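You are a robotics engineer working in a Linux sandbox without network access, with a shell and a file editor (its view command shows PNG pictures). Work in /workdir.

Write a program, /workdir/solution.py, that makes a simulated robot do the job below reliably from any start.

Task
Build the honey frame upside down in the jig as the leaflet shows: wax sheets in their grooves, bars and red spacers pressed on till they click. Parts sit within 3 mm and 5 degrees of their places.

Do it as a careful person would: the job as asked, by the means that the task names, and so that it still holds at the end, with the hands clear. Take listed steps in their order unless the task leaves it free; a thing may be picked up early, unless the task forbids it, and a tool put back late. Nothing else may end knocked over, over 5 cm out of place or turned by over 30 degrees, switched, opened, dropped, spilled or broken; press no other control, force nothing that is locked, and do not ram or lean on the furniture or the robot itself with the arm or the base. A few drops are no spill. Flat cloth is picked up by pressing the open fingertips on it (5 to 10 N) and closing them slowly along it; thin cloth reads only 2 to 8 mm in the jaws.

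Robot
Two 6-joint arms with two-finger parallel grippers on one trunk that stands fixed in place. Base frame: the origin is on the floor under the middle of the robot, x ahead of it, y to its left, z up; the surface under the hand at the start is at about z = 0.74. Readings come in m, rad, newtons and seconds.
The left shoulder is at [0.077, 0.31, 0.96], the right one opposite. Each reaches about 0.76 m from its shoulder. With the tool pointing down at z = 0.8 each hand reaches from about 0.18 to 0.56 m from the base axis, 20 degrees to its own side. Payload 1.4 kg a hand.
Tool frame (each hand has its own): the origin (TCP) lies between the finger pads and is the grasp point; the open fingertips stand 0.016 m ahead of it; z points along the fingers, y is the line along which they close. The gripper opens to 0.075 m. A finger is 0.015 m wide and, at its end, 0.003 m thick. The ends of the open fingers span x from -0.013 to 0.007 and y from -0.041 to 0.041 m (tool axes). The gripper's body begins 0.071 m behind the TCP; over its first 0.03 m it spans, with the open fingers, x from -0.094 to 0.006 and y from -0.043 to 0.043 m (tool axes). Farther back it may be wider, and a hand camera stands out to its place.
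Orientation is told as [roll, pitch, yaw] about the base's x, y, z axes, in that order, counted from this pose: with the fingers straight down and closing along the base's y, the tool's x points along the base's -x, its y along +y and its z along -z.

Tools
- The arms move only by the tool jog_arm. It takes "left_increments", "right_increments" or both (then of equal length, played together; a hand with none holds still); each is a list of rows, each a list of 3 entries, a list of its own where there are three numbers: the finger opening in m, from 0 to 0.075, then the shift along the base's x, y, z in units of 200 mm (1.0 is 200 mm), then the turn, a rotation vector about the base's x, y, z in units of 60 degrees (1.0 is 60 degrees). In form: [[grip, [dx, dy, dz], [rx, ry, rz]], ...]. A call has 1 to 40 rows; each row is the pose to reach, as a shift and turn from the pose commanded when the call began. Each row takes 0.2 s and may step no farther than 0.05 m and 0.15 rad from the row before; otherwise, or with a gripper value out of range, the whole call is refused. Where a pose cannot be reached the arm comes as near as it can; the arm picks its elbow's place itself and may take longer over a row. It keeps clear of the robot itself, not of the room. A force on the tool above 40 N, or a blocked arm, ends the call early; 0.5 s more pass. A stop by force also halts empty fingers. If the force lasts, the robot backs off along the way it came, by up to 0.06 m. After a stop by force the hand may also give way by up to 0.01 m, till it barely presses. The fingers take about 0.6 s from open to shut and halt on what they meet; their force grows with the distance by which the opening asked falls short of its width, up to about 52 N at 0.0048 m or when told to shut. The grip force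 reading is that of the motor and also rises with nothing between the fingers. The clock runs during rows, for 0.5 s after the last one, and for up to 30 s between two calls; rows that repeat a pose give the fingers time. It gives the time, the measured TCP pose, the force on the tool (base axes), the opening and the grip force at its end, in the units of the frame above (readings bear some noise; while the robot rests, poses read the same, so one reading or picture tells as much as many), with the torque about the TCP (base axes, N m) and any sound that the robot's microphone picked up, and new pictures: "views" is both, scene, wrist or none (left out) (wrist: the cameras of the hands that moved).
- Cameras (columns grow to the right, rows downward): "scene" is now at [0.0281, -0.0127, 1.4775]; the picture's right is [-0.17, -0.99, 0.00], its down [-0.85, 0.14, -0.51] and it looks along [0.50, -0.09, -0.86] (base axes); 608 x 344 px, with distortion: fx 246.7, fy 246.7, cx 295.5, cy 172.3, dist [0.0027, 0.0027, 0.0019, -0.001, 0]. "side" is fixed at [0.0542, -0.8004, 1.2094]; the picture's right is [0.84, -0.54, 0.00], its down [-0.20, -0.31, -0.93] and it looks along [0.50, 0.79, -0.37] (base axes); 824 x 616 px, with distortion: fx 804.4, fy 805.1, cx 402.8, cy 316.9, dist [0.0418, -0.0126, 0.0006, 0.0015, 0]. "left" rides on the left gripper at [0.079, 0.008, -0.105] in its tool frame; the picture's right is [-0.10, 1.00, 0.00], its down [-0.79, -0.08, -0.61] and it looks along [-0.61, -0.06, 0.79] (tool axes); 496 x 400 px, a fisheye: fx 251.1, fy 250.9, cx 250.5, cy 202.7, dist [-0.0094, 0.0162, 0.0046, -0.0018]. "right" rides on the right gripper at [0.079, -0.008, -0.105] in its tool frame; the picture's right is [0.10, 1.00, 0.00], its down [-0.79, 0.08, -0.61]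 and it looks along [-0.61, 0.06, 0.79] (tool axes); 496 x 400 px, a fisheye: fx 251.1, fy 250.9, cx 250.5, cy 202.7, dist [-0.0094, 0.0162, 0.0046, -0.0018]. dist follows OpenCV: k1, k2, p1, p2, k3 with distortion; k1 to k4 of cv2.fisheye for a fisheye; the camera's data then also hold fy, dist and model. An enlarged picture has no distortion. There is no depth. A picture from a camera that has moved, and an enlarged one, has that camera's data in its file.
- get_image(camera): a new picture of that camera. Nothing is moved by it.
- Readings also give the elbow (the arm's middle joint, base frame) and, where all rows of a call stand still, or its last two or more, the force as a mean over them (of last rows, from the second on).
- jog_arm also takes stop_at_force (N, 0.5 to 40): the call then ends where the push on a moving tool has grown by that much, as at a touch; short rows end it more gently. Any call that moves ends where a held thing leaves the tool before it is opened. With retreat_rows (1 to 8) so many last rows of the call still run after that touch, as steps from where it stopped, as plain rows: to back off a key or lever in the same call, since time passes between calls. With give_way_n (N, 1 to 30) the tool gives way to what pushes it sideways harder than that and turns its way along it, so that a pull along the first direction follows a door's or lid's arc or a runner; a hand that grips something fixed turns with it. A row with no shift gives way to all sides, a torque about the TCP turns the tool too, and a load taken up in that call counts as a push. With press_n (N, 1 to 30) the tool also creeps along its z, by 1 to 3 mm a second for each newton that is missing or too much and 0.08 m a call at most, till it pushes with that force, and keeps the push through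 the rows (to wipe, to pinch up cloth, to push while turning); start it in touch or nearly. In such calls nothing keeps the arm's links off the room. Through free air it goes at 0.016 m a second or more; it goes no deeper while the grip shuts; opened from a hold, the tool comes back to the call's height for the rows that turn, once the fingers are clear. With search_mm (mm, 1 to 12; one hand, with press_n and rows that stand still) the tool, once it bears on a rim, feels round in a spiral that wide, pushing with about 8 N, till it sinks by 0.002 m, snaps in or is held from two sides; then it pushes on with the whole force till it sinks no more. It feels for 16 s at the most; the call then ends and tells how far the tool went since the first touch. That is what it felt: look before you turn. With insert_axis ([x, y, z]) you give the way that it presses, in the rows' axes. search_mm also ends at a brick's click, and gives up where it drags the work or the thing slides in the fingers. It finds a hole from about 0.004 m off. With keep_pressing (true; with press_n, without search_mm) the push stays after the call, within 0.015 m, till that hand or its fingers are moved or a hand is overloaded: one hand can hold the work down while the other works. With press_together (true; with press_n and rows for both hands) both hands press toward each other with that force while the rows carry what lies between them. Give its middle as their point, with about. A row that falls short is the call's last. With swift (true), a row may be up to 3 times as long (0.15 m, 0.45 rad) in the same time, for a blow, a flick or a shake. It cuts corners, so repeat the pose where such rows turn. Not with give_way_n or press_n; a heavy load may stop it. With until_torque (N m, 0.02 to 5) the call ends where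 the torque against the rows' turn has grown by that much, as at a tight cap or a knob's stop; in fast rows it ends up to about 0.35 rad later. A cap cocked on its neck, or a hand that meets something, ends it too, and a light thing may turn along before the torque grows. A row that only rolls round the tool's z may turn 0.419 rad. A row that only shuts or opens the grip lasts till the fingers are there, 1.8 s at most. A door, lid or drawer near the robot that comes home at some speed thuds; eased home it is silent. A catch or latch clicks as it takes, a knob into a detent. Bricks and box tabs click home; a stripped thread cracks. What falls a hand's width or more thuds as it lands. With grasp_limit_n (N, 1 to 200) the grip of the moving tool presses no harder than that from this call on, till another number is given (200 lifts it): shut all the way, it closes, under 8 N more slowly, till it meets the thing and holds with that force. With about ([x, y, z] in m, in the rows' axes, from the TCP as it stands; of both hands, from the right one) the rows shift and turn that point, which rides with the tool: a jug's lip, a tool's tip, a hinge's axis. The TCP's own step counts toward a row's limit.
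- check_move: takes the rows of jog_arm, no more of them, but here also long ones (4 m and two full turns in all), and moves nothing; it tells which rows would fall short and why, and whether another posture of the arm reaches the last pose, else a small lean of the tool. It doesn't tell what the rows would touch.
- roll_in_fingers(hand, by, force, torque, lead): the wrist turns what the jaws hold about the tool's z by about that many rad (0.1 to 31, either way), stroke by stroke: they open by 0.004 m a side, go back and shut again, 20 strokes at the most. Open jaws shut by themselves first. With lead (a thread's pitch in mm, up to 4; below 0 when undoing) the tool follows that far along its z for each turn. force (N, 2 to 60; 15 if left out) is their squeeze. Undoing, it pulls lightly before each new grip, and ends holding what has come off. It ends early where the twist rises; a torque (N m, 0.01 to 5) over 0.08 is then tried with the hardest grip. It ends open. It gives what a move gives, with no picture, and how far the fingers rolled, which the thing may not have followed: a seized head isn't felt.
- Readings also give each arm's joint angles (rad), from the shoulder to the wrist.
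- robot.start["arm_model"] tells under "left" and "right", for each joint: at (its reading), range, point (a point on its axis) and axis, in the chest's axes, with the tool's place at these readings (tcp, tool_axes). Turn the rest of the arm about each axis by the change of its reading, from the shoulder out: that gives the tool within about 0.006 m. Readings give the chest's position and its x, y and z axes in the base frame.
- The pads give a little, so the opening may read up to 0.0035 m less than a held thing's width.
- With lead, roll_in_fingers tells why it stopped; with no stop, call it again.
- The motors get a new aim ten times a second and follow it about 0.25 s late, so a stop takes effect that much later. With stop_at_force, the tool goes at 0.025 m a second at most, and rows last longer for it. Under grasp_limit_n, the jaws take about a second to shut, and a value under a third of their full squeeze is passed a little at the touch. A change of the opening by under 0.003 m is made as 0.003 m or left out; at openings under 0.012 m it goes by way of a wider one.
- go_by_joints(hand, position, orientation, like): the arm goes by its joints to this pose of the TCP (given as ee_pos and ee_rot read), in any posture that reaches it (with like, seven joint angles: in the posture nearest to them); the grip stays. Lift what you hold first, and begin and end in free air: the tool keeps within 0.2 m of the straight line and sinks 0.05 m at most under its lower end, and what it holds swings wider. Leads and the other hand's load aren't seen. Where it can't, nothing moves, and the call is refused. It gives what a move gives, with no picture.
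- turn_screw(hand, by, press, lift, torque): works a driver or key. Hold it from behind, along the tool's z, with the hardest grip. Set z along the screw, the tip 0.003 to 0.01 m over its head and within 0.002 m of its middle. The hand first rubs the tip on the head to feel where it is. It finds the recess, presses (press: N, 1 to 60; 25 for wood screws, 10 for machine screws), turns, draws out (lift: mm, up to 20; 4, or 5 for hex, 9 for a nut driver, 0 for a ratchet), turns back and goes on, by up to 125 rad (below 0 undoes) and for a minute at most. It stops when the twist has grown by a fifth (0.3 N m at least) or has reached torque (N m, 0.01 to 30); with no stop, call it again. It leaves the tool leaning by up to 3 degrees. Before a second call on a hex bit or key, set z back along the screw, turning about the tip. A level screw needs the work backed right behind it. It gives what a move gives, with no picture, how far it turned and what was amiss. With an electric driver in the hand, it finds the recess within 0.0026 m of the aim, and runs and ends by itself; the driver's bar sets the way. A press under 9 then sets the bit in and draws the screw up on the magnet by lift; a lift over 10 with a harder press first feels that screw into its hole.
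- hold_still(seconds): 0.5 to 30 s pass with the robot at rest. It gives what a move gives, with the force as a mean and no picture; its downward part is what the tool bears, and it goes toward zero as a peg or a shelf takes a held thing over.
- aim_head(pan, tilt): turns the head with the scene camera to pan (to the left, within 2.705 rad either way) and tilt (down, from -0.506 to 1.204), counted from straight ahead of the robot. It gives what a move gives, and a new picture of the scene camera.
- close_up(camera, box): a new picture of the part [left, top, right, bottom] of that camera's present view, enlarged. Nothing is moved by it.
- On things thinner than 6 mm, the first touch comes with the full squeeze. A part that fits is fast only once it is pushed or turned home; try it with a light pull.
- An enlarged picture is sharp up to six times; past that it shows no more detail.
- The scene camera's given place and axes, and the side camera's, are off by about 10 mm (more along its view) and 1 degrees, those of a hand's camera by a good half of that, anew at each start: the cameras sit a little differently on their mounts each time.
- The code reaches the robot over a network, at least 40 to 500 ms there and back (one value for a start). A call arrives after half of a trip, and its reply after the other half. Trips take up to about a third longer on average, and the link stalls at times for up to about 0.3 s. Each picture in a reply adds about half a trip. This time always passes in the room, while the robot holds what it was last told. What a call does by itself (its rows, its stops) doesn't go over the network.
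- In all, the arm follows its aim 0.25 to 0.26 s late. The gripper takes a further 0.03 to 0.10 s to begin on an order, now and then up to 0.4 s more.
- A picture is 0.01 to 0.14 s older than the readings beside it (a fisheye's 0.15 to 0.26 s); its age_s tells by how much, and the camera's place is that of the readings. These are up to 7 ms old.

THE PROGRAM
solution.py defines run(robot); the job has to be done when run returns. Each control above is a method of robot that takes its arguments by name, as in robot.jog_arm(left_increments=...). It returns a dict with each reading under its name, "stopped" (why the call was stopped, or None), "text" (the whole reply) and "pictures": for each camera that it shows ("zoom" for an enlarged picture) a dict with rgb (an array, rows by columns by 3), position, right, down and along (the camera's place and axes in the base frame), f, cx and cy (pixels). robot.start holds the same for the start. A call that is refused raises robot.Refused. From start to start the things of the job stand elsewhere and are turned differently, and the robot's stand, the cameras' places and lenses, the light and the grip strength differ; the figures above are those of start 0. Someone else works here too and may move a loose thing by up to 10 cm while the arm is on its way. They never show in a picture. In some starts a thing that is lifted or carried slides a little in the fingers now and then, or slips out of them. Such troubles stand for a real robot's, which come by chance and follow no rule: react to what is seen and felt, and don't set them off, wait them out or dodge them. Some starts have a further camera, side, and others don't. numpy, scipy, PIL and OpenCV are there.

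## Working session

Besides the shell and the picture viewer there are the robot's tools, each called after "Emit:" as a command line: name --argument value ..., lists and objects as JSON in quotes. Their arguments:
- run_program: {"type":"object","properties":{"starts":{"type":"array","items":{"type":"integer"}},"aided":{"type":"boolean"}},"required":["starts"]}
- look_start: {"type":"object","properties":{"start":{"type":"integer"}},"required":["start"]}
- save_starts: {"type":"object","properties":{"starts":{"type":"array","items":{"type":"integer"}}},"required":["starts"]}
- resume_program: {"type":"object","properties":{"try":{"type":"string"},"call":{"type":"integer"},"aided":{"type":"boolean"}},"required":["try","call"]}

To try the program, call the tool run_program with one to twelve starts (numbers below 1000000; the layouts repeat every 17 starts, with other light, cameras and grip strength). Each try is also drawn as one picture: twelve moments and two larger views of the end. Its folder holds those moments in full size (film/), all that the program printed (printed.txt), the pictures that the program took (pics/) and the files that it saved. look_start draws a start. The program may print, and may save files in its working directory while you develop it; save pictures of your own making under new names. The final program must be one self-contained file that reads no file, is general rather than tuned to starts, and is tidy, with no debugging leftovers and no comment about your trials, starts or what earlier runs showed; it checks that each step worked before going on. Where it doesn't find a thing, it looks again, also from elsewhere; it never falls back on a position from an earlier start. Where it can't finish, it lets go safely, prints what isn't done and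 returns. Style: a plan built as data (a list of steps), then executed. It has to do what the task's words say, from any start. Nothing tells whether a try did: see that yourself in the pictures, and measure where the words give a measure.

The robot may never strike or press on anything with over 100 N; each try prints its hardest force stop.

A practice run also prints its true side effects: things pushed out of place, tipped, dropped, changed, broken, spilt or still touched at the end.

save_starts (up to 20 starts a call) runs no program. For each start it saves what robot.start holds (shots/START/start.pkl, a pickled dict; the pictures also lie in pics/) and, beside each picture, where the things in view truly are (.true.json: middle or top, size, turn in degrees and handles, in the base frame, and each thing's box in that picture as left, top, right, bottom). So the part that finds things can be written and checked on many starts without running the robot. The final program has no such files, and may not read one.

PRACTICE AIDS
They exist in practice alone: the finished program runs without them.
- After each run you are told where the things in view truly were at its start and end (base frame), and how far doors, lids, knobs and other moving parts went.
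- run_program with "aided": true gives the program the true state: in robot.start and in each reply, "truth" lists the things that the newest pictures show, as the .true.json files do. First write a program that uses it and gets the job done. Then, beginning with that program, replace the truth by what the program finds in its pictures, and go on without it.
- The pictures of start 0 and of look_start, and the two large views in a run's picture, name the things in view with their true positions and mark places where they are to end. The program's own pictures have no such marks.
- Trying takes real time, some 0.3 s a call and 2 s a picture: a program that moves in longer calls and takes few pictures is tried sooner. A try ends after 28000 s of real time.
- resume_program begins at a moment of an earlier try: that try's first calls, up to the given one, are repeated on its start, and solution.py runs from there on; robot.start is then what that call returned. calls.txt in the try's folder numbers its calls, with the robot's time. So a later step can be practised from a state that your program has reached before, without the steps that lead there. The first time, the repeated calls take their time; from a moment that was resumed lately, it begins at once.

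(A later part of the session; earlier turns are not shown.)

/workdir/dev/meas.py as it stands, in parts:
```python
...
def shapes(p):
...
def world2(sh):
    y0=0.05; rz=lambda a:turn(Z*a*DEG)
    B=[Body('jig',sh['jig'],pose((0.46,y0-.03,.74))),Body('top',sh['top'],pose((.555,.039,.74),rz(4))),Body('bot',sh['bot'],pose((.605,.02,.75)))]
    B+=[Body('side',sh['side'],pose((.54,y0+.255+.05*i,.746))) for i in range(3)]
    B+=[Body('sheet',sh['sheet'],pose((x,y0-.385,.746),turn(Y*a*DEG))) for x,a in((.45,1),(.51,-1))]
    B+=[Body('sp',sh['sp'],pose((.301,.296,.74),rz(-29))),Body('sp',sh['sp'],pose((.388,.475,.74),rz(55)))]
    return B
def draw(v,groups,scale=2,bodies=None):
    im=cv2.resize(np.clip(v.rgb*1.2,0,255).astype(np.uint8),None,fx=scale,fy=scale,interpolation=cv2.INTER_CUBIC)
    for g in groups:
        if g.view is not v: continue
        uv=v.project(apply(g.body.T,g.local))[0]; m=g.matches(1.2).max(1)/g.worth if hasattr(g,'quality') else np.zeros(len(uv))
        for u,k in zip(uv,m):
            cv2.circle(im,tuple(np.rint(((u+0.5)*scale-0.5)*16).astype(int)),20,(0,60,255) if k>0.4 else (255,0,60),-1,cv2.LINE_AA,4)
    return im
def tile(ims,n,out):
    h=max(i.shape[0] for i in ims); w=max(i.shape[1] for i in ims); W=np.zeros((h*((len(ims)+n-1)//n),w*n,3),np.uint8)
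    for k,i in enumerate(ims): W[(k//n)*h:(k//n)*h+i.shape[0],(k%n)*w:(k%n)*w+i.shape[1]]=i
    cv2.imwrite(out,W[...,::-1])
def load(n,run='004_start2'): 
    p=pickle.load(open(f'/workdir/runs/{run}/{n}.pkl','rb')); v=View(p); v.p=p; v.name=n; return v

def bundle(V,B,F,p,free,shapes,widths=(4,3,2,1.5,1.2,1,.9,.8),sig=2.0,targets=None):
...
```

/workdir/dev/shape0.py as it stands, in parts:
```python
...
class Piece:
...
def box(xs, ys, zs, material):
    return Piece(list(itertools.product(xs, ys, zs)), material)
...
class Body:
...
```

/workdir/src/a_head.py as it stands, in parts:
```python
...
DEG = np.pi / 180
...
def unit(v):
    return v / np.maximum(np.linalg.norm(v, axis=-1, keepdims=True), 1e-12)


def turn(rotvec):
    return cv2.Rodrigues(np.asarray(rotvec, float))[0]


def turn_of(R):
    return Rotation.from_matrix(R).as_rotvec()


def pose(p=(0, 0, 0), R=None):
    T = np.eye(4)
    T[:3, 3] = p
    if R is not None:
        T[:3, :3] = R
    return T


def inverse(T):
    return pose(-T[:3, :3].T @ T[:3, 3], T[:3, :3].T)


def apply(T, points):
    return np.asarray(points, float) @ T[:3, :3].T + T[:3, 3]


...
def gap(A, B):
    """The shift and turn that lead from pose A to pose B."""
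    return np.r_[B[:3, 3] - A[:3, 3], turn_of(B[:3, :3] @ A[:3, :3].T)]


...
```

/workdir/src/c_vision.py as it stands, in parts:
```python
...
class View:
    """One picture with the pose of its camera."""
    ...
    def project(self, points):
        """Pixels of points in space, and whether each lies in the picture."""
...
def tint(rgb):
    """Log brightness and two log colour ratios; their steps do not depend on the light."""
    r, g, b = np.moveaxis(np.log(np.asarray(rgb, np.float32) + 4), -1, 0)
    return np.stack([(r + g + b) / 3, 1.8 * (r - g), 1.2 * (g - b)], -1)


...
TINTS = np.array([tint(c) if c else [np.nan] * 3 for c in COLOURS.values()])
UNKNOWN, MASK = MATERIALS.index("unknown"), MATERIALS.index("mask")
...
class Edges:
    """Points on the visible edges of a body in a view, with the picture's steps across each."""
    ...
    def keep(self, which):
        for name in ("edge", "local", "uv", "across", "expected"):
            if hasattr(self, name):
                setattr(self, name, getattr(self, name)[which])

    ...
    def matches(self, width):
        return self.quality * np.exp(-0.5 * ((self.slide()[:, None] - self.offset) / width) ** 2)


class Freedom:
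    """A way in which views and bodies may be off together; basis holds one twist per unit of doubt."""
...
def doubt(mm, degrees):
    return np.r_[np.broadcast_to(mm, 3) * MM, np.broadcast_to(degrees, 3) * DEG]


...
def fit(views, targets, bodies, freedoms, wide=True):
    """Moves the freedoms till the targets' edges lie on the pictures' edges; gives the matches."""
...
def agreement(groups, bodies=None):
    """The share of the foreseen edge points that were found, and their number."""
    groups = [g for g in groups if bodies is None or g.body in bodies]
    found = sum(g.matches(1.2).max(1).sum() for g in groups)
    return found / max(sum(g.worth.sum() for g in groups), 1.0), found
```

View /tmp/a.png

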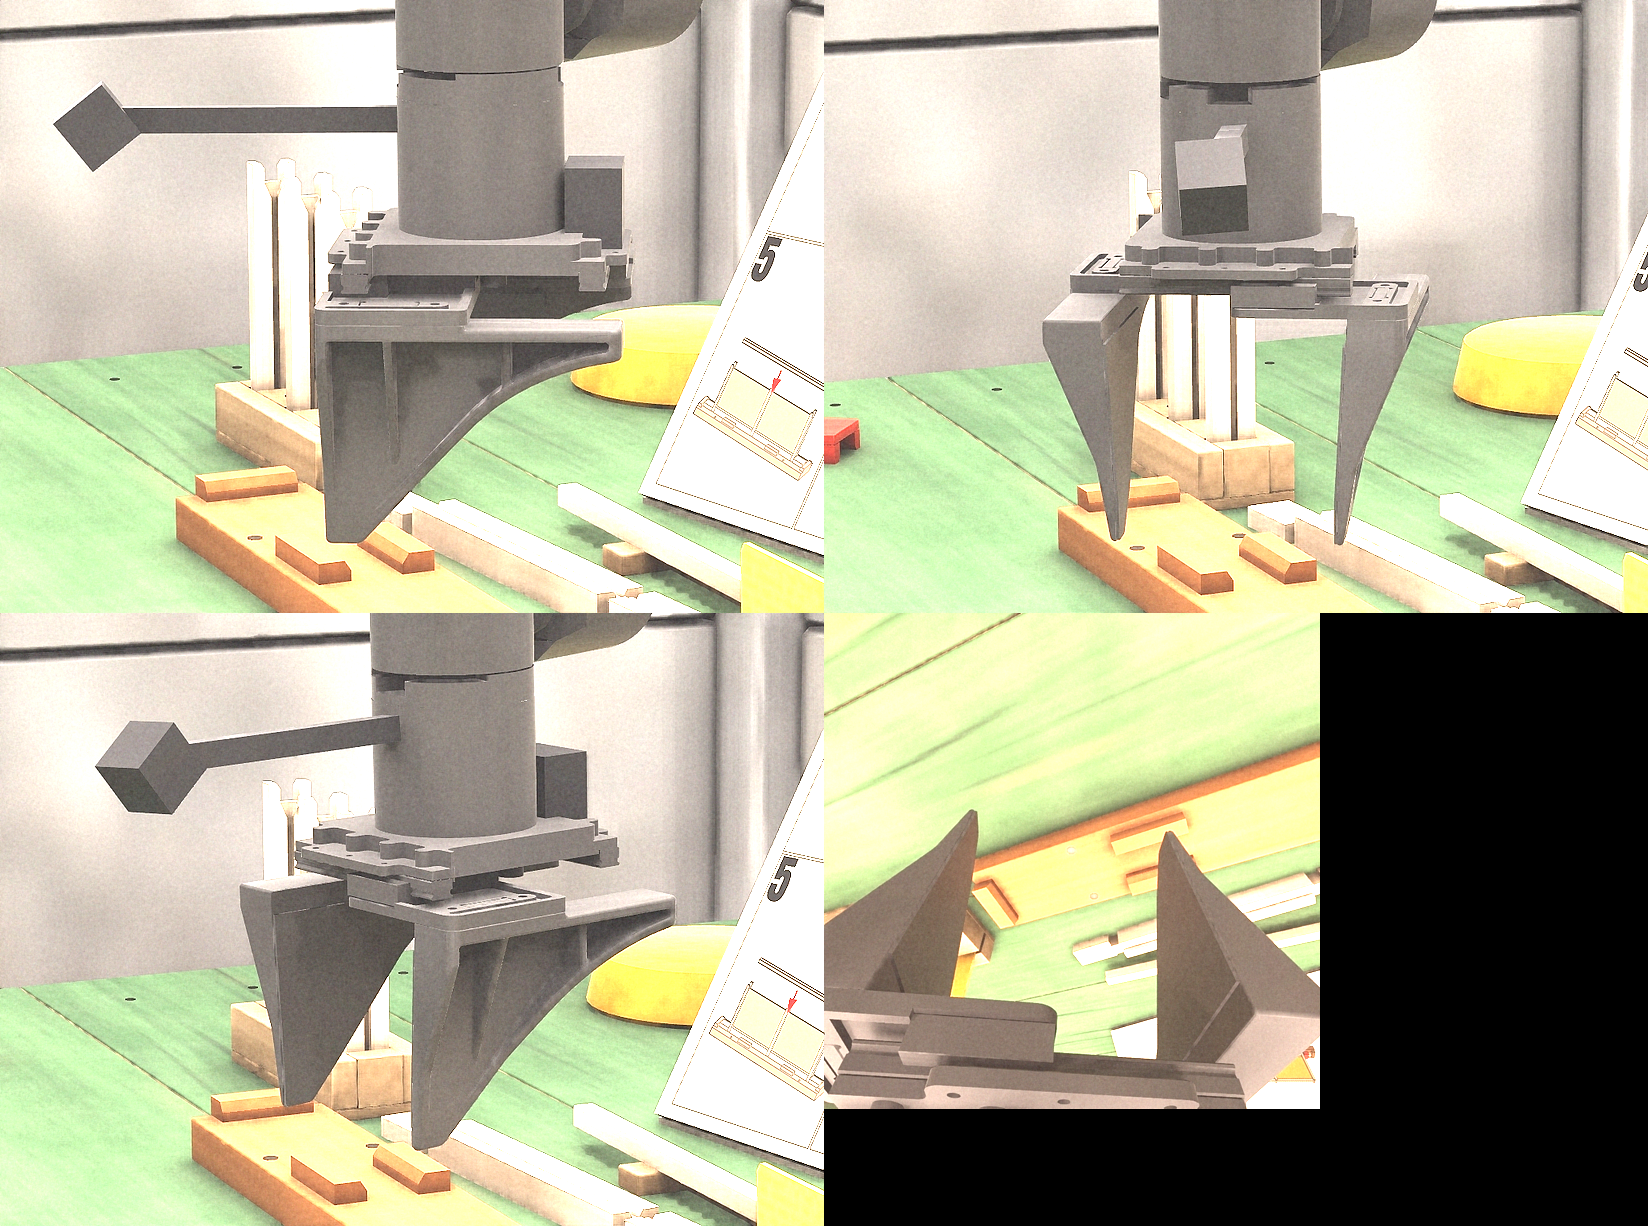

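```bash
cd /workdir; cat > /tmp/t.py <<'E'
exec(open('/workdir/dev/meas.py').read())
P,vs,Ts=pickle.load(open('/tmp/st2.pkl','rb'))
B=world2(shapes(P))
for b,T in zip(B,Ts): b.T=T
G=dict(a0=-5,b0=5,t0=3, z1=-14,a1=-33,b1=5,t1=8,i1=0.3, z2=-56,a2=-72,b2=5,t2=26,i2=2, z3=-65, u1=6,u2=12,c0=1.5,c1=2,c2=3)
def gshapes(p):
    globals().update({'_'+k:v for k,v in p.items()})
    out={}
    for s,n in((1,'f+'),(-1,'f-')):
        sec=lambda z,a,b,i,t,u:[(b,s*i,z),(a,s*i,z),(b,s*t,z),(a,s*u,z)]
        s0=sec(16,_a0,_b0,0,_t0,_t0); s1=sec(_z1,_a1,_b1,_i1,_t1,_u1); s2=sec(_z2,_a2,_b2,_i2,_t2,_u2); s3=sec(_z3,_a2,_b2,_i2,_t2,_u2)
        out[n]=[FP(s0+s1),FP(s1+s2),FP(s2+s3)]
    return out
def FP(pts):
    p=Piece(pts,'finger'); p.edges=[(0,1),(0,2),(1,3),(2,3),(0,4),(1,5),(2,6),(3,7),(4,6),(5,7),(4,5),(6,7)]; return p
sh=gshapes(G)
d0=load('d0','006_start2'); s0=load('s0','006_start2')
for v in(d0,s0):
    g=fit([v],B,B,[Freedom([v],v.T[:3,3],doubt(12,1))]); print(agreement(g),gap(v.told,v.T)/doubt(1,1))
sets=[];F=[];allV=[];allB=[]
for i in range(3):
    w,z,d,s=[load(f'p{i}_{c}','006_start2') for c in 'wzds']; d.T=d0.T.copy(); s.T=s0.T.copy()
    p,R=w.p['hands']['right']; H=Body('hand',[box((0,1),(0,1),(0,1),'mask')],pose(p,R)); wd=w.p['width']['right']
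    fs=[Body(n,sh[n],H.T@pose((0,k*wd/2,0))) for n,k in(('f+',1),('f-',-1))]
    g=fit([w],B,B+fs,[Freedom([w,z,H]+fs,w.T[:3,3],doubt(8,2.5))]); g=fit([w,z],B,B+fs,[Freedom([w,z,H]+fs,w.T[:3,3],doubt(8,2.5))],False); print(agreement(g),gap(w.told,w.T)/doubt(1,1))
    g=fit([d],B,B+fs,[Freedom([d],d.T[:3,3],doubt(.3,.1))],False);g=fit([s],B,B+fs,[Freedom([s],s.T[:3,3],doubt(.3,.1))],False)
    g=fit([z,d,s],fs,B+fs,[Freedom([H]+fs,w.T[:3,3],doubt(5,.6))]); print('fing',agreement(g),(inverse(H.T)@w.T)[:3,3]*1e3)
    sets.append((w,z,d,s,H,fs))
# joint bundle: put every set in the frame of set 0's hand camera
w0,z0,_,_,H0,fs0=sets[0]
V=[]
for w,z,d,s,H,fs in sets:
    M=w0.T@inverse(w.T)
    for v in(z,d,s): v.T=M@v.T; V.append(v)
    F+=[Freedom([v],H0.T[:3,3],doubt(.3,.1)) for v in(d,s)]
F.append(Freedom([H0]+fs0,H0.T[:3,3],doubt(3,.6)))
def foresee(self,bodies,old=Edges.foresee):
    old(self,bodies)
    e=self.expected; ok=~(np.linalg.norm(e,axis=1)<0.3); self.keep(ok)
Edges.foresee=foresee
TINTS[0]=tint((120,128,115)); TINTS[UNKNOWN]=tint((130,128,125))
g=bundle(V,fs0,F,G,[k for k in G if k[0]!='c' and k!='b0'],gshapes,(8,6,5,4,4,3,3,2,2,1.5,1.5,1.2,1.2,1,1),sig=3)
print(agreement(g),(inverse(H0.T)@w0.T)[:3,3]*1e3, turn_of((inverse(H0.T)@w0.T)[:3,:3]@(inverse(pose(*w0.p['hands']['right']))@w0.told)[:3,:3].T)/DEG)
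tile([draw(v,g,1) for v in (V[0],V[1],V[4],V[7])],2,'/tmp/a.png')
E
python3 /tmp/t.py
```

```text
(np.float64(0.8546463786609854), np.float64(446.08267734210136)) [-3.84  0.28  2.57 -0.23  0.16 -0.11]
(np.float64(0.8400498090646661), np.float64(281.37468354620995)) [  3.56   9.09 -14.73   0.72   0.43  -0.52]
(np.float64(0.8664436692838249), np.float64(393.928614239891)) [ 7.6  10.02 -1.19 -0.84 -0.29 -6.09]
fing (np.float64(0.32319432952272553), np.float64(127.82335732623794)) [  72.89   -5.41 -105.3 ]
(np.float64(0.5767931108564742), np.float64(354.2663286880465)) [-16.18   6.8   -1.76  -0.45  -1.29  -6.22]
fing (np.float64(0.32496343332830463), np.float64(136.51713834122077)) [  74.05   -7.36 -103.81]
(np.float64(0.8440399694340716), np.float64(430.7135964022067)) [-4.8  14.12 -1.53 -0.82 -0.76 -5.87]
fing (np.float64(0.35436868192425636), np.float64(160.5821682139768)) [  72.97   -5.86 -104.64]
a0=-6.74(0.18) t0=3.03(0.08) z1=-10.60(0.50) a1=-30.46(0.48) b1=4.66(0.13) t1=7.83(0.17) i1=0.80(0.07) z2=-55.11(0.26) a2=-74.48(0.23) b2=5.50(0.15) t2=25.03(0.09) i2=4.54(0.06) z3=-61.79(0.07) u1=7.92(0.19) u2=25.42(0.12)
(np.float64(0.44386598789065723), np.float64(707.5223846977076)) [  73.29   -7.52 -104.39] [ 0.54  0.42 -1.39]
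```

View /tmp/a.png

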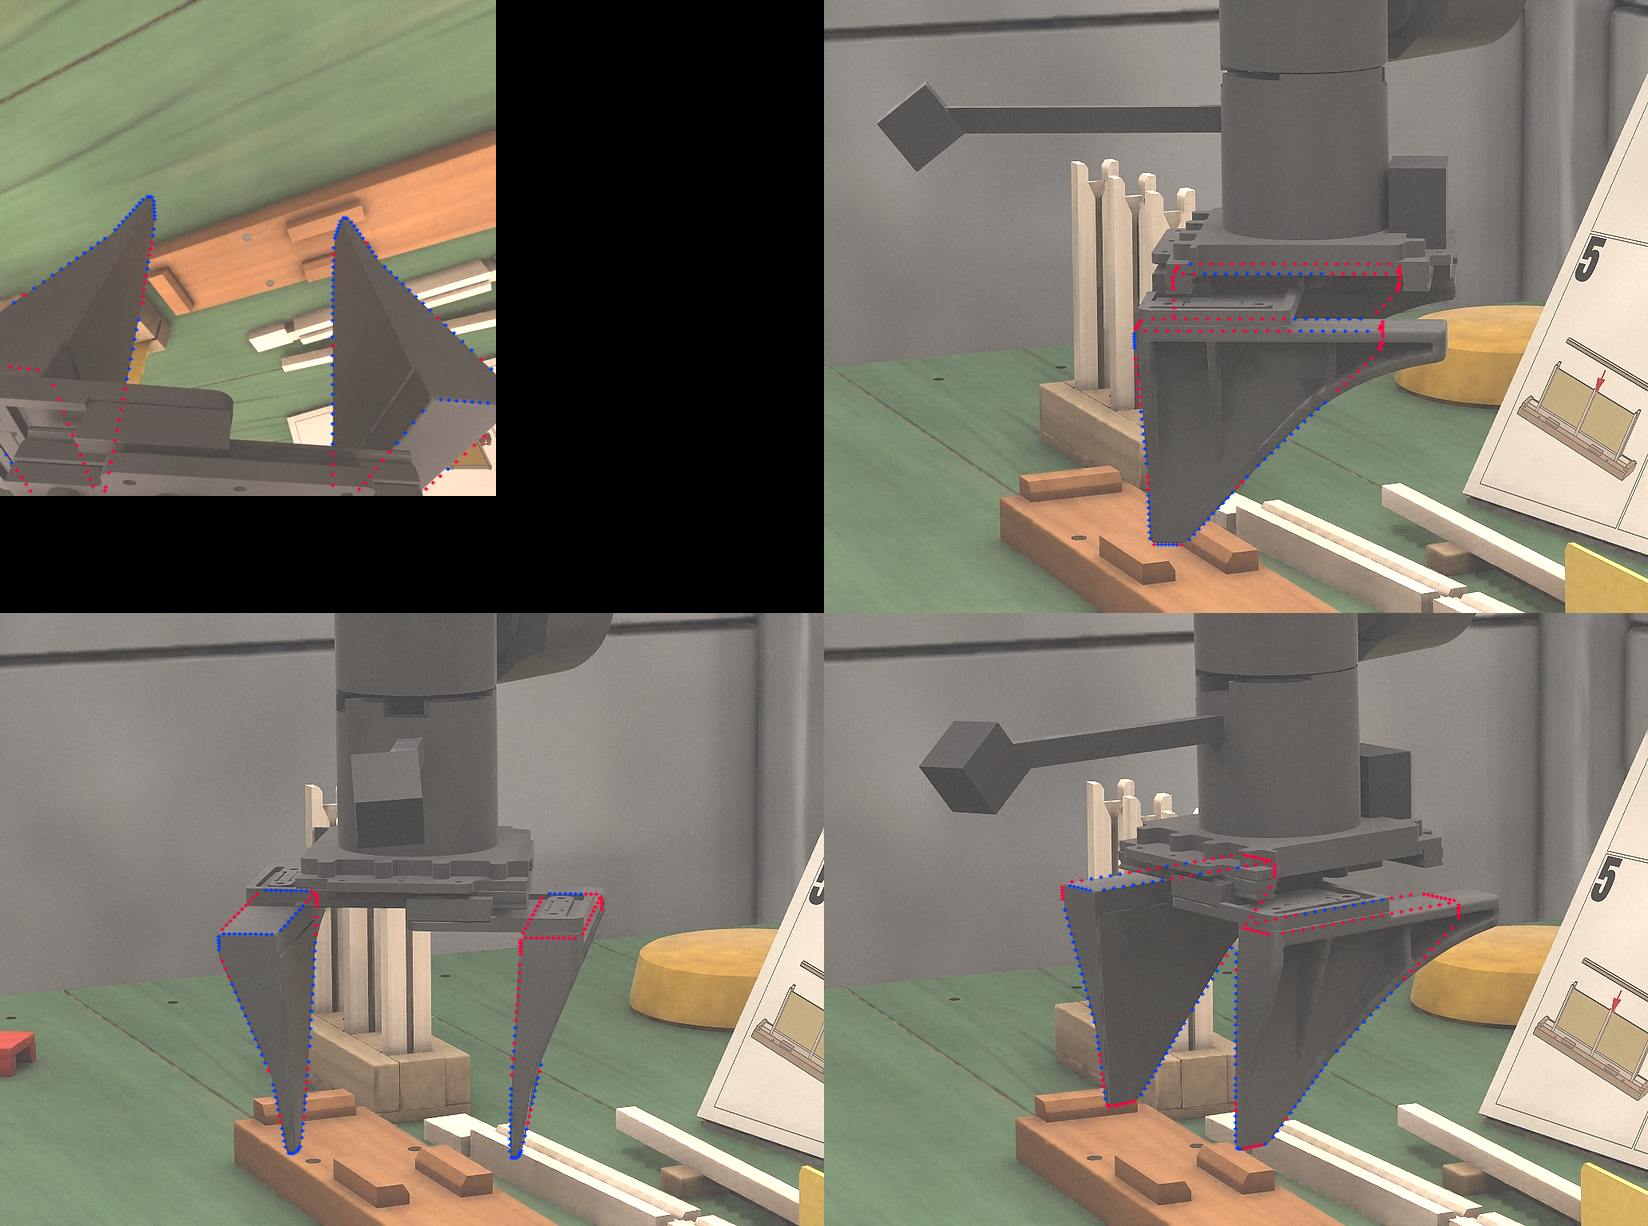

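```bash
cd /workdir; cat > src/b_shapes.py <<'E'


# ---------------------------------------------------------------- shapes (mm)

COLOURS = {"table": (95, 128, 92), "jig": (185, 122, 80), "wood": (222, 200, 178), "rack": (160, 135, 108),
           "wax": (205, 165, 75), "red": (195, 80, 72), "finger": (80, 79, 76), "unknown": None, "mask": None}
BOTH = (-1, 1)


class Piece:
    """A convex solid."""

    def __init__(self, points, material, edges=None):
        self.points, self.material = np.array(points, float) * MM, material
        self.middle = self.points.mean(0)
        self.radius = np.linalg.norm(self.points - self.middle, axis=1).max()
        hull = ConvexHull(self.points)
        self.planes = hull.equations[np.unique(hull.equations.round(6) + 0.0, axis=0, return_index=True)[1]]
        self.edges = edges or sorted({tuple(sorted(np.delete(corners, k)))
                                      for i, corners in enumerate(hull.simplices) for k, j in enumerate(hull.neighbors[i])
                                      if hull.equations[i, :3] @ hull.equations[j, :3] < 0.98})


class Body:
    """Pieces that move as one."""

    def __init__(self, name, pieces, T=None):
        self.name, self.pieces = name, pieces
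        self.T = np.eye(4) if T is None else T
        self.ends = np.array([p.points[list(e)] for p in pieces for e in p.edges])


def box(xs, ys, zs, material):
    return Piece(list(itertools.product(xs, ys, zs)), material)


def along_y(profile, ys, material):
    return Piece([(x, y, z) for x, z in profile for y in ys], material)


def along_x(profile, xs, material):
    return Piece([(x, y, z) for y, z in profile for x in xs], material)


def finger(side):
    """One finger in the tool's frame with the jaws shut."""
    sections = [[(front, side * inner, z), (back, side * inner, z), (front, side * outer, z), (back, side * outer, z)]
                for z, back, front, inner, outer in FINGER_SECTIONS]
    outline = [(0, 1), (0, 2), (1, 3), (2, 3), (0, 4), (1, 5), (2, 6), (3, 7)]
    return [Piece(a + b, "finger", outline) for a, b in zip(sections, sections[1:])]


FINGER_SECTIONS = [(16, -5.2, 6.5, 0, 3.0), (-10.6, -29, 6.2, 0.8, 7.8), (-55, -73, 7, 4.5, 25), (-62, -92, 7, 4.5, 25)]
FINGERS = {side: finger(side) for side in BOTH}
PALM = [box((-94, 6), (-43, 43), (-90, -62), "mask"), box((-92, -14), (-31, 31), (-200, -90), "mask")]
LENS = [box((-14, 80), (-12, 12), (-125, -113), "mask"), box((70, 104), (-20, 20), (-133, -99), "mask")]

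BENCH = ([box((-32, 32), (-232, 232), (0, 20), "jig")]
         + [along_y([(s * 11.4, 20), (s * 26.1, 20), (s * 26.1, 29.4), (s * 14.5, 29.4), (s * 11.4, 25)],
                    (t * 70, t * 120), "jig") for s in BOTH for t in BOTH]
         + [along_x([(t * 216.5, 20), (t * 232, 20), (t * 232, 29.4), (t * 219.6, 29.4), (t * 216.5, 25)],
                    (-22, 22), "jig") for t in BOTH]
         + [box((50, 100), (265, 405), (0, 29.8), "rack"), box((-30, 60), (-445, -265), (0, 28), "rack")]
         + [box((124, 156), (t * 90.5, t * 110), (0, 10), "rack") for t in BOTH])
TOP_BAR = ([box((-6.2, 6.2), (-178.6, 178.6), (0, 12), "wood")]
           + [box((-11, 11), (t * 178.6, t * 216), (0, 9.9), "wood") for t in BOTH]
           + [along_y([(s * 1.7, 0), (s * 11, 0), (s * 11, 16), (s * 3.3, 16), (s * 1.7, 13.8)],
                      (t * 4.8, t * 168.9), "wood") for s in BOTH for t in BOTH])
SIDE_BAR = ([box((-1.7, 1.7), (-1.5, 1.5), (12, 130), "wood")]
            + [along_y([(s * 8, 0), (s * 11, 0), (s * 11, 140), (s * 7, 140), (s * 5.1, 137.3), (s * 6.4, 3)],
                       (-4.5, 4.5), "wood") for s in BOTH]
            + [along_y([(s * 1.7, 12), (s * 8, 12), (s * 8, 130), (s * 5.1, 130), (s * 1.7, 122)],
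                       (-4.5, 4.5), "wood") for s in BOTH])
SHEET = [along_x([(s * y, z) for s in BOTH for y, z in ((82.5, 0), (84.5, 2), (84.5, 114), (82.5, 116))],
                 (-1.1, 1.1), "wax")]
BOTTOM_BAR = [box((-4.85, 4.85), (-178, 178), (0, 9.8), "wood")]
SPACER = ([box((-18.5, 18.5), (-10, 10), (10, 14.8), "red")]
          + [along_y([(s * 13, 0), (s * 18.5, 0), (s * 18.5, 10), (s * 11.3, 10), (s * 11.3, 2.7)], (-10, 10), "red")
             for s in BOTH])
E
cat > src/d_kin.py <<'E'


# ---------------------------------------------------------------- the arms' geometry

DOWN = np.diag([-1.0, 1.0, -1.0])
UPPER_ARM, FOREARM, WRIST_LINK, WRIST_TO_TCP = 0.264, vec(0.245, 0, 0.06), 0.074, vec(0.044, 0, 0.166)
LIMITS = np.array([(-2.5, 2.5), (-1.53, 2.05), (-1.53, 1.48), (-3.1, -0.04), (-1.53, 1.53), (-2.05, 2.05)])


def chain(side, q):
    """The tool's pose at joint angles q, with a point on each joint's axis and that axis."""
    hub = vec(0.06, 0.3 * side, 0.96)
    R1 = turn(Z * q[0])
    R2, R3, R4 = (R1 @ turn(Y * angle) for angle in np.cumsum(q[1:4]))
    R5 = R4 @ turn(X * q[4])
    R = R5 @ turn(Z * q[5]) @ DOWN
    shoulder = hub + R1[:, 0] * 0.02
    elbow = shoulder + R2[:, 2] * UPPER_ARM
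    knuckle = elbow + R3 @ FOREARM
    wrist = knuckle - R4[:, 2] * WRIST_LINK
    return (pose(wrist + R @ WRIST_TO_TCP, R), np.array([hub, shoulder, elbow, knuckle, wrist, wrist]),
            np.array([Z, R1[:, 1], R1[:, 1], R1[:, 1], R4[:, 0], R5[:, 2]]))


def jacobian(side, q, point=None):
    T, points, axes = chain(side, q)
    return np.c_[np.cross(axes, (T[:3, 3] if point is None else point) - points), axes].T


def joints_for(side, T):
    """Joint angles for a tool pose, and how far (rad) the tightest joint stays from its end."""
    wrist = T[:3, 3] - T[:3, :3] @ WRIST_TO_TCP - vec(0.06, 0.3 * side, 0.96)
    swing = np.arctan2(wrist[1], wrist[0])
    R = turn(-Z * swing) @ T[:3, :3] @ DOWN
    pitch = np.arctan2(R[0, 2], R[2, 2])
    out = np.hypot(wrist[0], wrist[1]) - 0.02 + WRIST_LINK * np.sin(pitch)
    up = wrist[2] + WRIST_LINK * np.cos(pitch)
    fore = np.linalg.norm(FOREARM)
    cosine = (out ** 2 + up ** 2 - UPPER_ARM ** 2 - fore ** 2) / (2 * UPPER_ARM * fore)
    bend = np.arccos(np.clip(cosine, -1, 1))
    lift = np.arctan2(out, up) - np.arctan2(fore * np.sin(bend), UPPER_ARM + fore * np.cos(bend))
    elbow = bend - np.arctan2(FOREARM[0], FOREARM[2])
    q = vec(swing, lift, elbow, pitch - lift - elbow, np.arcsin(np.clip(-R[1, 2], -1, 1)), np.arctan2(R[1, 0], R[1, 1]))
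    room = min((q - LIMITS[:, 0]).min(), (LIMITS[:, 1] - q).min())
    return q, min(room, (0.96 - cosine) * 1.2)
E
cat > dev/lib.py <<'E'
import sys,pickle,time,glob,json
for _f in sorted(glob.glob('/workdir/src/[a-y]_*.py')): exec(compile(open(_f).read(),_f,'exec'))
View.hides=[]
np.set_printoptions(precision=2,suppress=True,linewidth=170)
def draw(v,groups,scale=2,gain=1.2):
    im=cv2.resize(np.clip(v.rgb*gain,0,255).astype(np.uint8),None,fx=scale,fy=scale,interpolation=cv2.INTER_CUBIC)
    for g in groups:
        if g.view is not v: continue
        uv=v.project(apply(g.body.T,g.local))[0]; m=g.matches(1.2).max(1)/g.worth if hasattr(g,'quality') else np.zeros(len(uv))
        for u,k in zip(uv,m):
            cv2.circle(im,tuple(np.rint(((u+0.5)*scale-0.5)*16).astype(int)),18,(0,60,255) if k>0.4 else (255,0,60),-1,cv2.LINE_AA,4)
    return im
def tile(ims,n,out):
    h=max(i.shape[0] for i in ims); w=max(i.shape[1] for i in ims); W=np.zeros((h*((len(ims)+n-1)//n),w*n,3),np.uint8)
    for k,i in enumerate(ims): W[(k//n)*h:(k//n)*h+i.shape[0],(k%n)*w:(k%n)*w+i.shape[1]]=i
    cv2.imwrite(out,W[...,::-1])
def read_pose(r,h): return pose(r[h+'_ee_pos'],Rotation.from_euler('xyz',r[h+'_ee_rot']).as_matrix()@DOWN)
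def true_things(s):
    seen={}
    for f in glob.glob(f'/workdir/shots/{s%17}/pics/*.true.json'):
        for th in json.load(open(f))['things']: seen[(th['name'],tuple(th['centre']))]=th
    return [seen[k] for k in sorted(seen)]
def true_world(s):
    th=true_things(s); y0=min(t['centre'][1] for t in th if t['name']=='side bar')-0.285
    B=[Body('bench',BENCH,pose((.465,y0,.74)))]
    for t in th:
        sh={'frame spacer':SPACER,'grooved top bar':TOP_BAR,'side bar':SIDE_BAR,'thin bottom bar':BOTTOM_BAR,'wax foundation sheet':SHEET}.get(t['name'])
        if sh: B.append(Body(t['name'],sh,pose((*t['centre'][:2],t['foot_top_z'][0]),turn(Z*(t['yaw']+90)*DEG))))
    return B
E
cat > /tmp/t.py <<'E'
exec(open('/workdir/dev/lib.py').read())
np.set_printoptions(precision=4)
for s in (0,1,9,13):
    d=pickle.load(open(f'/workdir/shots/{s}/start.pkl','rb'))
    for h,side in(('left',1),('right',-1)):
        m=d['arm_model'][h]; a=np.array(m['at'])[[0,1,3,4,5,6]]; q=(a-[0,0,np.pi/2,np.pi/2,np.pi/2,0])*[-side,1,1,1,side,side]
        T=chain(side,q)[0]; print(gap(T,read_pose(d,h))*1e3, (joints_for(side,T)[0]-q).round(6), (inverse(read_pose(d,h))@View(d['pictures'][h]).told)[:3,3]*1e3)
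print(inverse(read_pose(d,h))@View(d['pictures'][h]).told)
E
python3 /tmp/t.py
cat > solution.py <<'E'
exec(open('/workdir/dev/lib.py').read())
def run(robot):
    rng=np.random.default_rng(1); log=[]; last=robot.start
    y0=[t for t in last['truth'] if t['name']=='wax foundation sheet'][0]['centre'][1]+0.355
    for h,side in(('left',1),('right',-1)):
        cmd=read_pose(last,h); qc=joints_for(side,cmd)[0]
        def path(qs,**kw):
            nonlocal cmd,qc,last
            rows=[]
            for q in qs:
                g=gap(cmd,chain(side,q)[0]); rows.append([0.075,list(g[:3]/0.2),list(g[3:]/(np.pi/3))])
            last=robot.jog_arm(**{h+'_increments':rows},**kw); qc=qs[-1]; cmd=chain(side,qc)[0]
            log.append(dict(h=h,qc=qc,r=last,kind=kind))
            print(h,kind,(joints_for(side,read_pose(last,h))[0]-qc)*1e3,gap(cmd,read_pose(last,h))[:3]*1e3,last['stopped'])
        def to(q,**kw):
            n=int(np.abs(q-qc).sum()/0.12)+2; n=min(n,36)
            path([qc+(q-qc)*i/n for i in range(1,n+1)]+[q]*2,**kw)
        kind='park'; to(joints_for(side,pose((0.28,side*0.35,0.98),turn(-Y*.3)@DOWN))[0])
        k=0
        while k<12:
            T=pose((rng.uniform(.3,.55),y0+side*rng.uniform(-.02,.2),rng.uniform(.9,1.0)),turn(X*-side*rng.uniform(-.2,.8))@turn(-Y*rng.uniform(0,.7))@turn(Z*rng.uniform(-1.6,1.6))@DOWN)
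            q,room=joints_for(side,T)
            cam=apply(T,(.085,0,-.115))
            if room<0.15 or np.abs(q-qc).sum()>3.5 or cam[2]<0.93: continue
            look=T[:3,:3]@unit(vec(-.4,0,.9)); hit=cam+look*(0.76-cam[2])/look[2]
            if look[2]>-.4 or abs(hit[0]-.48)>.08 or abs(hit[1]-y0)>.25: continue
            k+=1; kind='move'; to(q,views='wrist')
            if k%2:
                kind='dither'; hold=1+(k//2)%2; n=16 if hold==1 else 12
                path([q+(-1)**i*0.016*(1-i/n) for i in range(n) for _ in range(hold)]+[q]*2,views='wrist')
        kind='park'; to(joints_for(side,pose((0.28,side*0.35,0.98),turn(-Y*.3)@DOWN))[0])
    pickle.dump((dict(robot.start),log),open('log.pkl','wb'))
E
```

```text
[-0.0649  0.0184 -0.3525  0.035   0.1792  0.4498] [-0.  0. -0.  0.  0.  0.] [  79.338     7.6436 -105.2844]
[ 0.0407  0.149  -0.1523 -0.5037  0.4157  0.4491] [ 0. -0.  0. -0. -0.  0.] [  79.0395   -6.9704 -104.9514]
[ 0.1161  0.1645 -0.5453 -0.1799  0.1259  0.3846] [-0.  0.  0. -0.  0.  0.] [  79.547     7.7705 -105.4485]
[ 0.0482 -0.0589 -0.3534  0.9793 -0.55   -0.1141] [-0.  0.  0. -0.  0.  0.] [  78.7186   -8.0859 -105.1953]
[-0.0201 -0.0006 -0.1519 -0.4556 -0.3228  0.4385] [-0. -0.  0. -0.  0.  0.] [  79.2815    7.5647 -104.921 ]
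[ 0.2913 -0.0625 -0.3455  0.2101 -0.4434 -0.2183] [ 0. -0.  0.  0.  0.  0.] [  79.033    -6.9263 -105.2826]
[-0.2384  0.4379 -0.2686 -0.3452  0.9878  1.0617] [-0. -0.  0. -0.  0.  0.] [  79.3312    7.5118 -105.2281]
[ 0.0843  0.043  -0.2825  0.2529  0.2481 -0.6249] [-0. -0. -0.  0.  0.  0.] [  78.7495   -8.2355 -105.1256]
[[ 0.0981 -0.7863 -0.61    0.0787]
 [ 0.9952  0.0774  0.0604 -0.0082]
 [-0.0003 -0.613   0.7901 -0.1051]
 [ 0.      0.      0.      1.    ]]
```

Emit:
run_program --starts '[2,7]' --aided true

```text
start 2: the program ran to its end; ended at 215 s after 40 calls; force stops 0; side effects: none; picture: runs/007_start2/film.png
truly, at the start (base frame, m): grooved top bar middle [0.555, 0.039, 0.748], turned -86.0 degrees; wax foundation sheet middle [0.451, -0.335, 0.804], turned -90.0 degrees; wax foundation sheet middle [0.509, -0.335, 0.804], turned -90.0 degrees; side bar middle [0.54, 0.405, 0.816], turned -90.0 degrees; side bar middle [0.54, 0.355, 0.816], turned -90.0 degrees; side bar middle [0.54, 0.305, 0.816], turned -90.0 degrees; thin bottom bar middle [0.605, 0.02, 0.755], turned -90.0 degrees; frame spacer middle [0.388, 0.475, 0.747], turned 145.0 degrees; frame spacer middle [0.301, 0.296, 0.747], turned -119.0 degrees
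truly, at the end (base frame, m): grooved top bar middle [0.555, 0.039, 0.748], turned -86.0 degrees; wax foundation sheet middle [0.451, -0.335, 0.804], turned -90.0 degrees; wax foundation sheet middle [0.509, -0.335, 0.804], turned -90.0 degrees; side bar middle [0.54, 0.405, 0.816], turned -90.0 degrees; side bar middle [0.54, 0.355, 0.816], turned -90.0 degrees; side bar middle [0.54, 0.305, 0.816], turned -90.0 degrees; thin bottom bar middle [0.605, 0.02, 0.755], turned -90.0 degrees; frame spacer middle [0.388, 0.475, 0.747], turned 145.0 degrees; frame spacer middle [0.301, 0.296, 0.747], turned -119.0 degrees
1  8.65 -5.05  3.32 -5.47 -7.52] [ 0.52  0.1  -0.94] None
left dither [-1.76 -2.89  2.53  2.12  3.77  0.18] [-0.98  0.4  -0.44] None
left move [  1.42 -12.04  11.29  -5.2   -2.69  -5.25] [-1.23  1.29  1.22] None
left move [ -2.48 -12.66   8.83  -3.7    4.17   7.14] [-1.21 -0.18  3.09] None
left dither [ 2.74  1.83 -2.68  5.49  0.74  0.61] [-0.11  1.52 -0.21] None
left move [ -8.64  19.67 -15.73  10.32  -3.35  -4.32] [-0.12 -4.3  -3.45] None
left move [  2.75   9.94 -10.7    9.54  -0.23  10.16] [ 0.6   0.19 -0.03] None
left dither [-1.48  2.86 -3.54  2.36 -0.06  1.66] [ 0.2  -0.61  0.17] None
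left move [-5.74 -8.74  1.   -0.83 10.36  8.32] [-0.55 -1.41  2.87] None
left move [  2.45  15.26 -14.77  14.49  -2.36  -8.5 ] [ 0.53  0.73 -1.55] None
left dither [ 0.48  0.25  1.56 -0.79  1.06 -2.77] [-0.17  0.53 -0.55] None
left move [ 1.12 12.66 -6.74  5.3  -4.65 -5.54] [ 0.09 -0.45 -2.71] None
left park [-6.15 10.39 -6.2  -7.84  7.4   9.94] [ 3.5  0.2 -0.2] None
right park [-2.69  8.91 -8.23  9.55 -9.27  1.34] [-0.7 -2.1  0.2] None
right move [-4.52 -9.25 -5.58  8.24 -9.98  9.42] [ 1.1  -2.97  2.8 ] None
right dither [ 1.62  1.52  3.36 -0.54  0.4  -0.39] [-1.    0.33 -1.4 ] None
right move [  4.94 -14.16  13.02  -9.31 -13.18   7.73] [-1.83  0.22  0.56] None
right move [-4.12 13.5  -3.24  4.33  5.28 -8.52] [ 0.12 -0.33 -3.84] None
right dither [-2.42  4.14  2.93 -1.04 -0.7   0.15] [ 0.12 -1.13 -2.34] None
right move [ -3.08 -16.56  17.89 -13.11   7.86  -7.52] [-1.35 -0.5   1.06] None
right move [ -3.07  15.3  -14.98  16.04  -6.82   7.63] [ 1.81 -1.93 -2.5 ] None
right dither [-0.76  3.48  5.42 -3.65  0.89 -0.29] [-0.39 -0.53 -2.8 ] None
right move [  5.45   9.79  -6.48   6.77 -11.18   3.86] [ 0.31  0.39 -2.78] None
right move [-6.8  -6.76  9.96 -6.52 10.36 -6.25] [-0.56 -1.08  0.06] None
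right dither [ 1.11  0.46  4.81  1.8  -1.6  -0.83] [-1.56 -0.88 -1.84] None
right move [  3.61 -13.57  -2.17   0.43 -10.46   4.23] [0.85 0.38 4.3 ] None
right move [ -6.82 -18.76  20.85 -14.49  10.14  -4.85] [-0.38 -1.39  1.87] None
right dither [-1.02  0.04  5.58 -0.55  0.76  0.59] [-0.78 -0.99 -1.43] None
right move [  7.8    9.42  -7.93   8.68 -16.89 -10.69] [ 0.15  0.42 -2.23] None
right move [-3.1  -6.26 10.76 -6.21  7.76  1.73] [-1.21 -0.87 -0.79] None
right dither [-2.19  6.67 -0.13  3.91  0.35  0.55] [-0.21 -1.17 -2.59] None
right move [  6.83  12.13  -9.84  12.74 -13.06   3.84] [-0.12  0.6  -3.43] None
right park [ 3.91  4.37  8.2  -6.62  3.78 -6.21] [ 0.1  1.8 -3. ] None

start 7: the program ran to its end; ended at 230 s after 40 calls; force stops 0; side effects: none; picture: runs/007_start7/film.png
truly, at the start (base frame, m): grooved top bar middle [0.672, 0.002, 0.748], turned 92.0 degrees; wax foundation sheet middle [0.451, -0.335, 0.804], turned -90.0 degrees; wax foundation sheet middle [0.509, -0.335, 0.804], turned -90.0 degrees; side bar middle [0.54, 0.405, 0.816], turned -90.0 degrees; side bar middle [0.54, 0.355, 0.816], turned -90.0 degrees; side bar middle [0.54, 0.305, 0.816], turned -90.0 degrees; thin bottom bar middle [0.551, -0.081, 0.745], turned -88.0 degrees; frame spacer middle [0.471, 0.344, 0.747], turned -128.0 degrees; frame spacer middle [0.503, 0.484, 0.747], turned -76.0 degrees
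truly, at the end (base frame, m): grooved top bar middle [0.672, 0.002, 0.748], turned 92.0 degrees; wax foundation sheet middle [0.451, -0.335, 0.804], turned -90.0 degrees; wax foundation sheet middle [0.509, -0.335, 0.804], turned -90.0 degrees; side bar middle [0.54, 0.405, 0.816], turned -90.0 degrees; side bar middle [0.54, 0.355, 0.816], turned -90.0 degrees; side bar middle [0.54, 0.305, 0.816], turned -90.0 degrees; thin bottom bar middle [0.551, -0.081, 0.745], turned -88.0 degrees; frame spacer middle [0.471, 0.344, 0.747], turned -128.0 degrees; frame spacer middle [0.503, 0.484, 0.747], turned -76.0 degrees
5.6   18.17  -6.38  -6.94] [ 0.42  0.6  -1.04] None
left dither [0.64 2.92 0.88 6.08 0.23 1.05] [-1.38  0.7  -1.74] None
left move [ 0.79 -8.77  7.51 -6.41 -4.46 -7.62] [-0.63  0.19  1.22] None
left move [ -3.1  -14.01   8.2   -5.39   9.77   3.65] [-0.21  0.22  3.89] None
left dither [-2.69  3.21  1.96  2.    2.53  2.37] [-1.51 -0.28 -2.01] None
left move [ -1.81  20.58 -15.61  11.34  -8.56 -11.11] [ 0.08 -2.3  -3.75] None
left move [  4.44  16.43 -14.96  11.48  -3.66   6.75] [ 1.3   0.09 -0.63] None
left dither [-0.95  1.26  1.   -0.67  0.78 -0.59] [-0.1  -0.11 -0.63] None
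left move [ -4.22 -11.38   2.15  -1.3   14.08   6.48] [-0.05 -0.21  3.37] None
left move [ 3.21 14.8  -6.32  7.77 -5.98 -8.96] [-0.57  0.73 -3.35] None
left dither [-2.3   5.01 -1.17  2.47  0.42  0.41] [-0.77 -0.57 -1.45] None
left move [  4.74  17.22 -10.38   5.99 -11.72 -11.77] [ 0.69 -0.65 -3.21] None
left park [-9.61 12.81 -6.1  -5.55  8.87 11.02] [ 3.1 -0.5 -0.8] None
right park [ -2.57   8.54 -11.41  12.03  -4.96   1.16] [-0.4 -1.4  1.1] None
right move [-10.11  -5.14 -12.99  17.24  -5.37  11.6 ] [ 1.5  -3.87  3.7 ] None
right dither [-3.54 -0.04  0.37  0.9  -3.28  1.04] [ 0.4  -1.47 -0.4 ] None
right move [  2.59 -17.14  23.91 -20.06  -7.74   8.13] [-2.13 -0.08 -0.34] None
right move [-6.75 11.98 -3.46  4.88 10.02 -6.22] [ 0.22 -0.63 -3.14] None
right dither [ 0.15  1.61  0.73 -2.25  1.53  1.15] [ 0.12  0.37 -0.64] None
right move [ -5.61 -13.32  16.45  -8.34   6.79 -11.52] [-1.45 -1.8   0.26] None
right move [-4.28 13.22 -7.3   8.49 -4.82  9.88] [ 1.71 -2.33 -3.6 ] None
right dither [ 0.11  2.57  0.66  0.82  2.11 -1.09] [-0.59  0.07 -1.2 ] None
right move [  7.03   8.07  -4.68  10.02 -13.89   4.52] [-0.79  0.39 -3.38] None
right move [ -4.13  -9.98  13.75  -8.67   7.07 -10.36] [-1.36 -0.88  0.06] None
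right dither [-0.18  0.24  5.9  -0.65 -0.87  1.41] [-1.06 -1.08 -1.94] None
right move [ 4.77 -5.67 -6.02  1.61 -8.74  9.33] [1.05 0.98 2.5 ] None
right move [ -4.83 -14.04  16.24 -13.13   9.06  -4.07] [-0.18 -0.49  1.27] None
right dither [-0.78 -1.22 10.6  -3.97  0.49 -1.66] [-1.08 -1.09 -2.23] None
right move [  3.56  14.65 -14.75  18.43  -9.01  -1.46] [ 0.05 -0.08 -1.63] None
right move [ -2.81  -8.88  14.19 -10.17   5.39  -1.  ] [-1.01 -0.97 -0.69] None
right dither [-0.42  3.21 -3.06  4.93  1.37  0.24] [-0.31 -0.17 -0.49] None
right move [  6.34  11.33 -12.23  11.13  -9.05   4.18] [ 0.58  1.3  -1.83] None
right park [-3.89  9.09 10.97 -7.44 10.61 -2.13] [-0.4  1.1 -4.7] None
```

```bash
cd /workdir; cat > /tmp/t.py <<'E'
exec(open('/workdir/dev/lib.py').read())
out={}
for s in (2,7):
    st,log=pickle.load(open(f'/workdir/runs/007_start{s}/log.pkl','rb')); B=true_world(s)
    for h,side in(('left',1),('right',-1)):
        L=[l for l in log if l['h']==h]
        q=np.array([joints_for(side,read_pose(l['r'],h))[0] for l in L]); dq=np.array([l['qc'] for l in L])-q
        tau=np.array([jacobian(side,a).T@np.r_[l['r'][h+'_wrist_force'],l['r'][h+'_ft_torque']] for a,l in zip(q,L)])
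        print(s,h,'K',np.array([np.polyfit(dq[:,j],-tau[:,j],1)[0] for j in range(6)]),'corr',np.array([np.corrcoef(dq[:,j],-tau[:,j])[0,1] for j in range(6)]))
        D=[];off=np.eye(4)
        for a,l in zip(q,L):
            if l['kind']=='park': continue
            v=View(l['r']['pictures'][h]); T=read_pose(l['r'],h)
            hide=[Body('p',PALM,T)]+[Body('f',FINGERS[k],T@pose((0,k*.0375,0))) for k in BOTH]
            f=Freedom([v]+hide,v.T[:3,3],doubt(8,3)); g=fit([v],B,B+hide,[f]); g=fit([v],B,B+hide,[f],False)
            D.append((a,v.told,v.T,f.spread,agreement(g),l['kind'],l['qc']))
        print('  agree',np.array([d[4][0] for d in D]))
        out[s,h]=D
pickle.dump(out,open('/tmp/kin.pkl','wb'))
E
python3 /tmp/t.py
```

```text
2 left K [ 30.68 -23.59  80.57 -40.23  -3.88   6.96] corr [ 0.36 -0.65  0.84 -0.45 -0.2   0.44]
  agree [0.77 0.78 0.77 0.8  0.8  0.67 0.81 0.81 0.72 0.83 0.83 0.76 0.83 0.84 0.82 0.75 0.75 0.75]
2 right K [ 26.15 -11.43  72.01 -52.75   2.28   6.87] corr [ 0.39 -0.37  0.88 -0.85  0.15  0.48]
  agree [0.84 0.85 0.78 0.84 0.85 0.83 0.83 0.83 0.88 0.86 0.86 0.86 0.89 0.88 0.89 0.84 0.85 0.87]
7 left K [ 15.39 -22.69  95.26 -42.47  -1.22   3.52] corr [ 0.22 -0.75  0.86 -0.45 -0.1   0.25]
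  agree [0.84 0.84 0.79 0.88 0.88 0.8  0.83 0.82 0.82 0.86 0.84 0.78 0.85 0.86 0.82 0.81 0.81 0.83]
7 right K [ 29.94 -24.11  72.25 -53.29   2.37   3.27] corr [ 0.42 -0.65  0.82 -0.8   0.16  0.18]
  agree [0.88 0.89 0.92 0.88 0.87 0.9  0.86 0.86 0.87 0.89 0.89 0.88 0.86 0.88 0.89 0.84 0.85 0.89]
```

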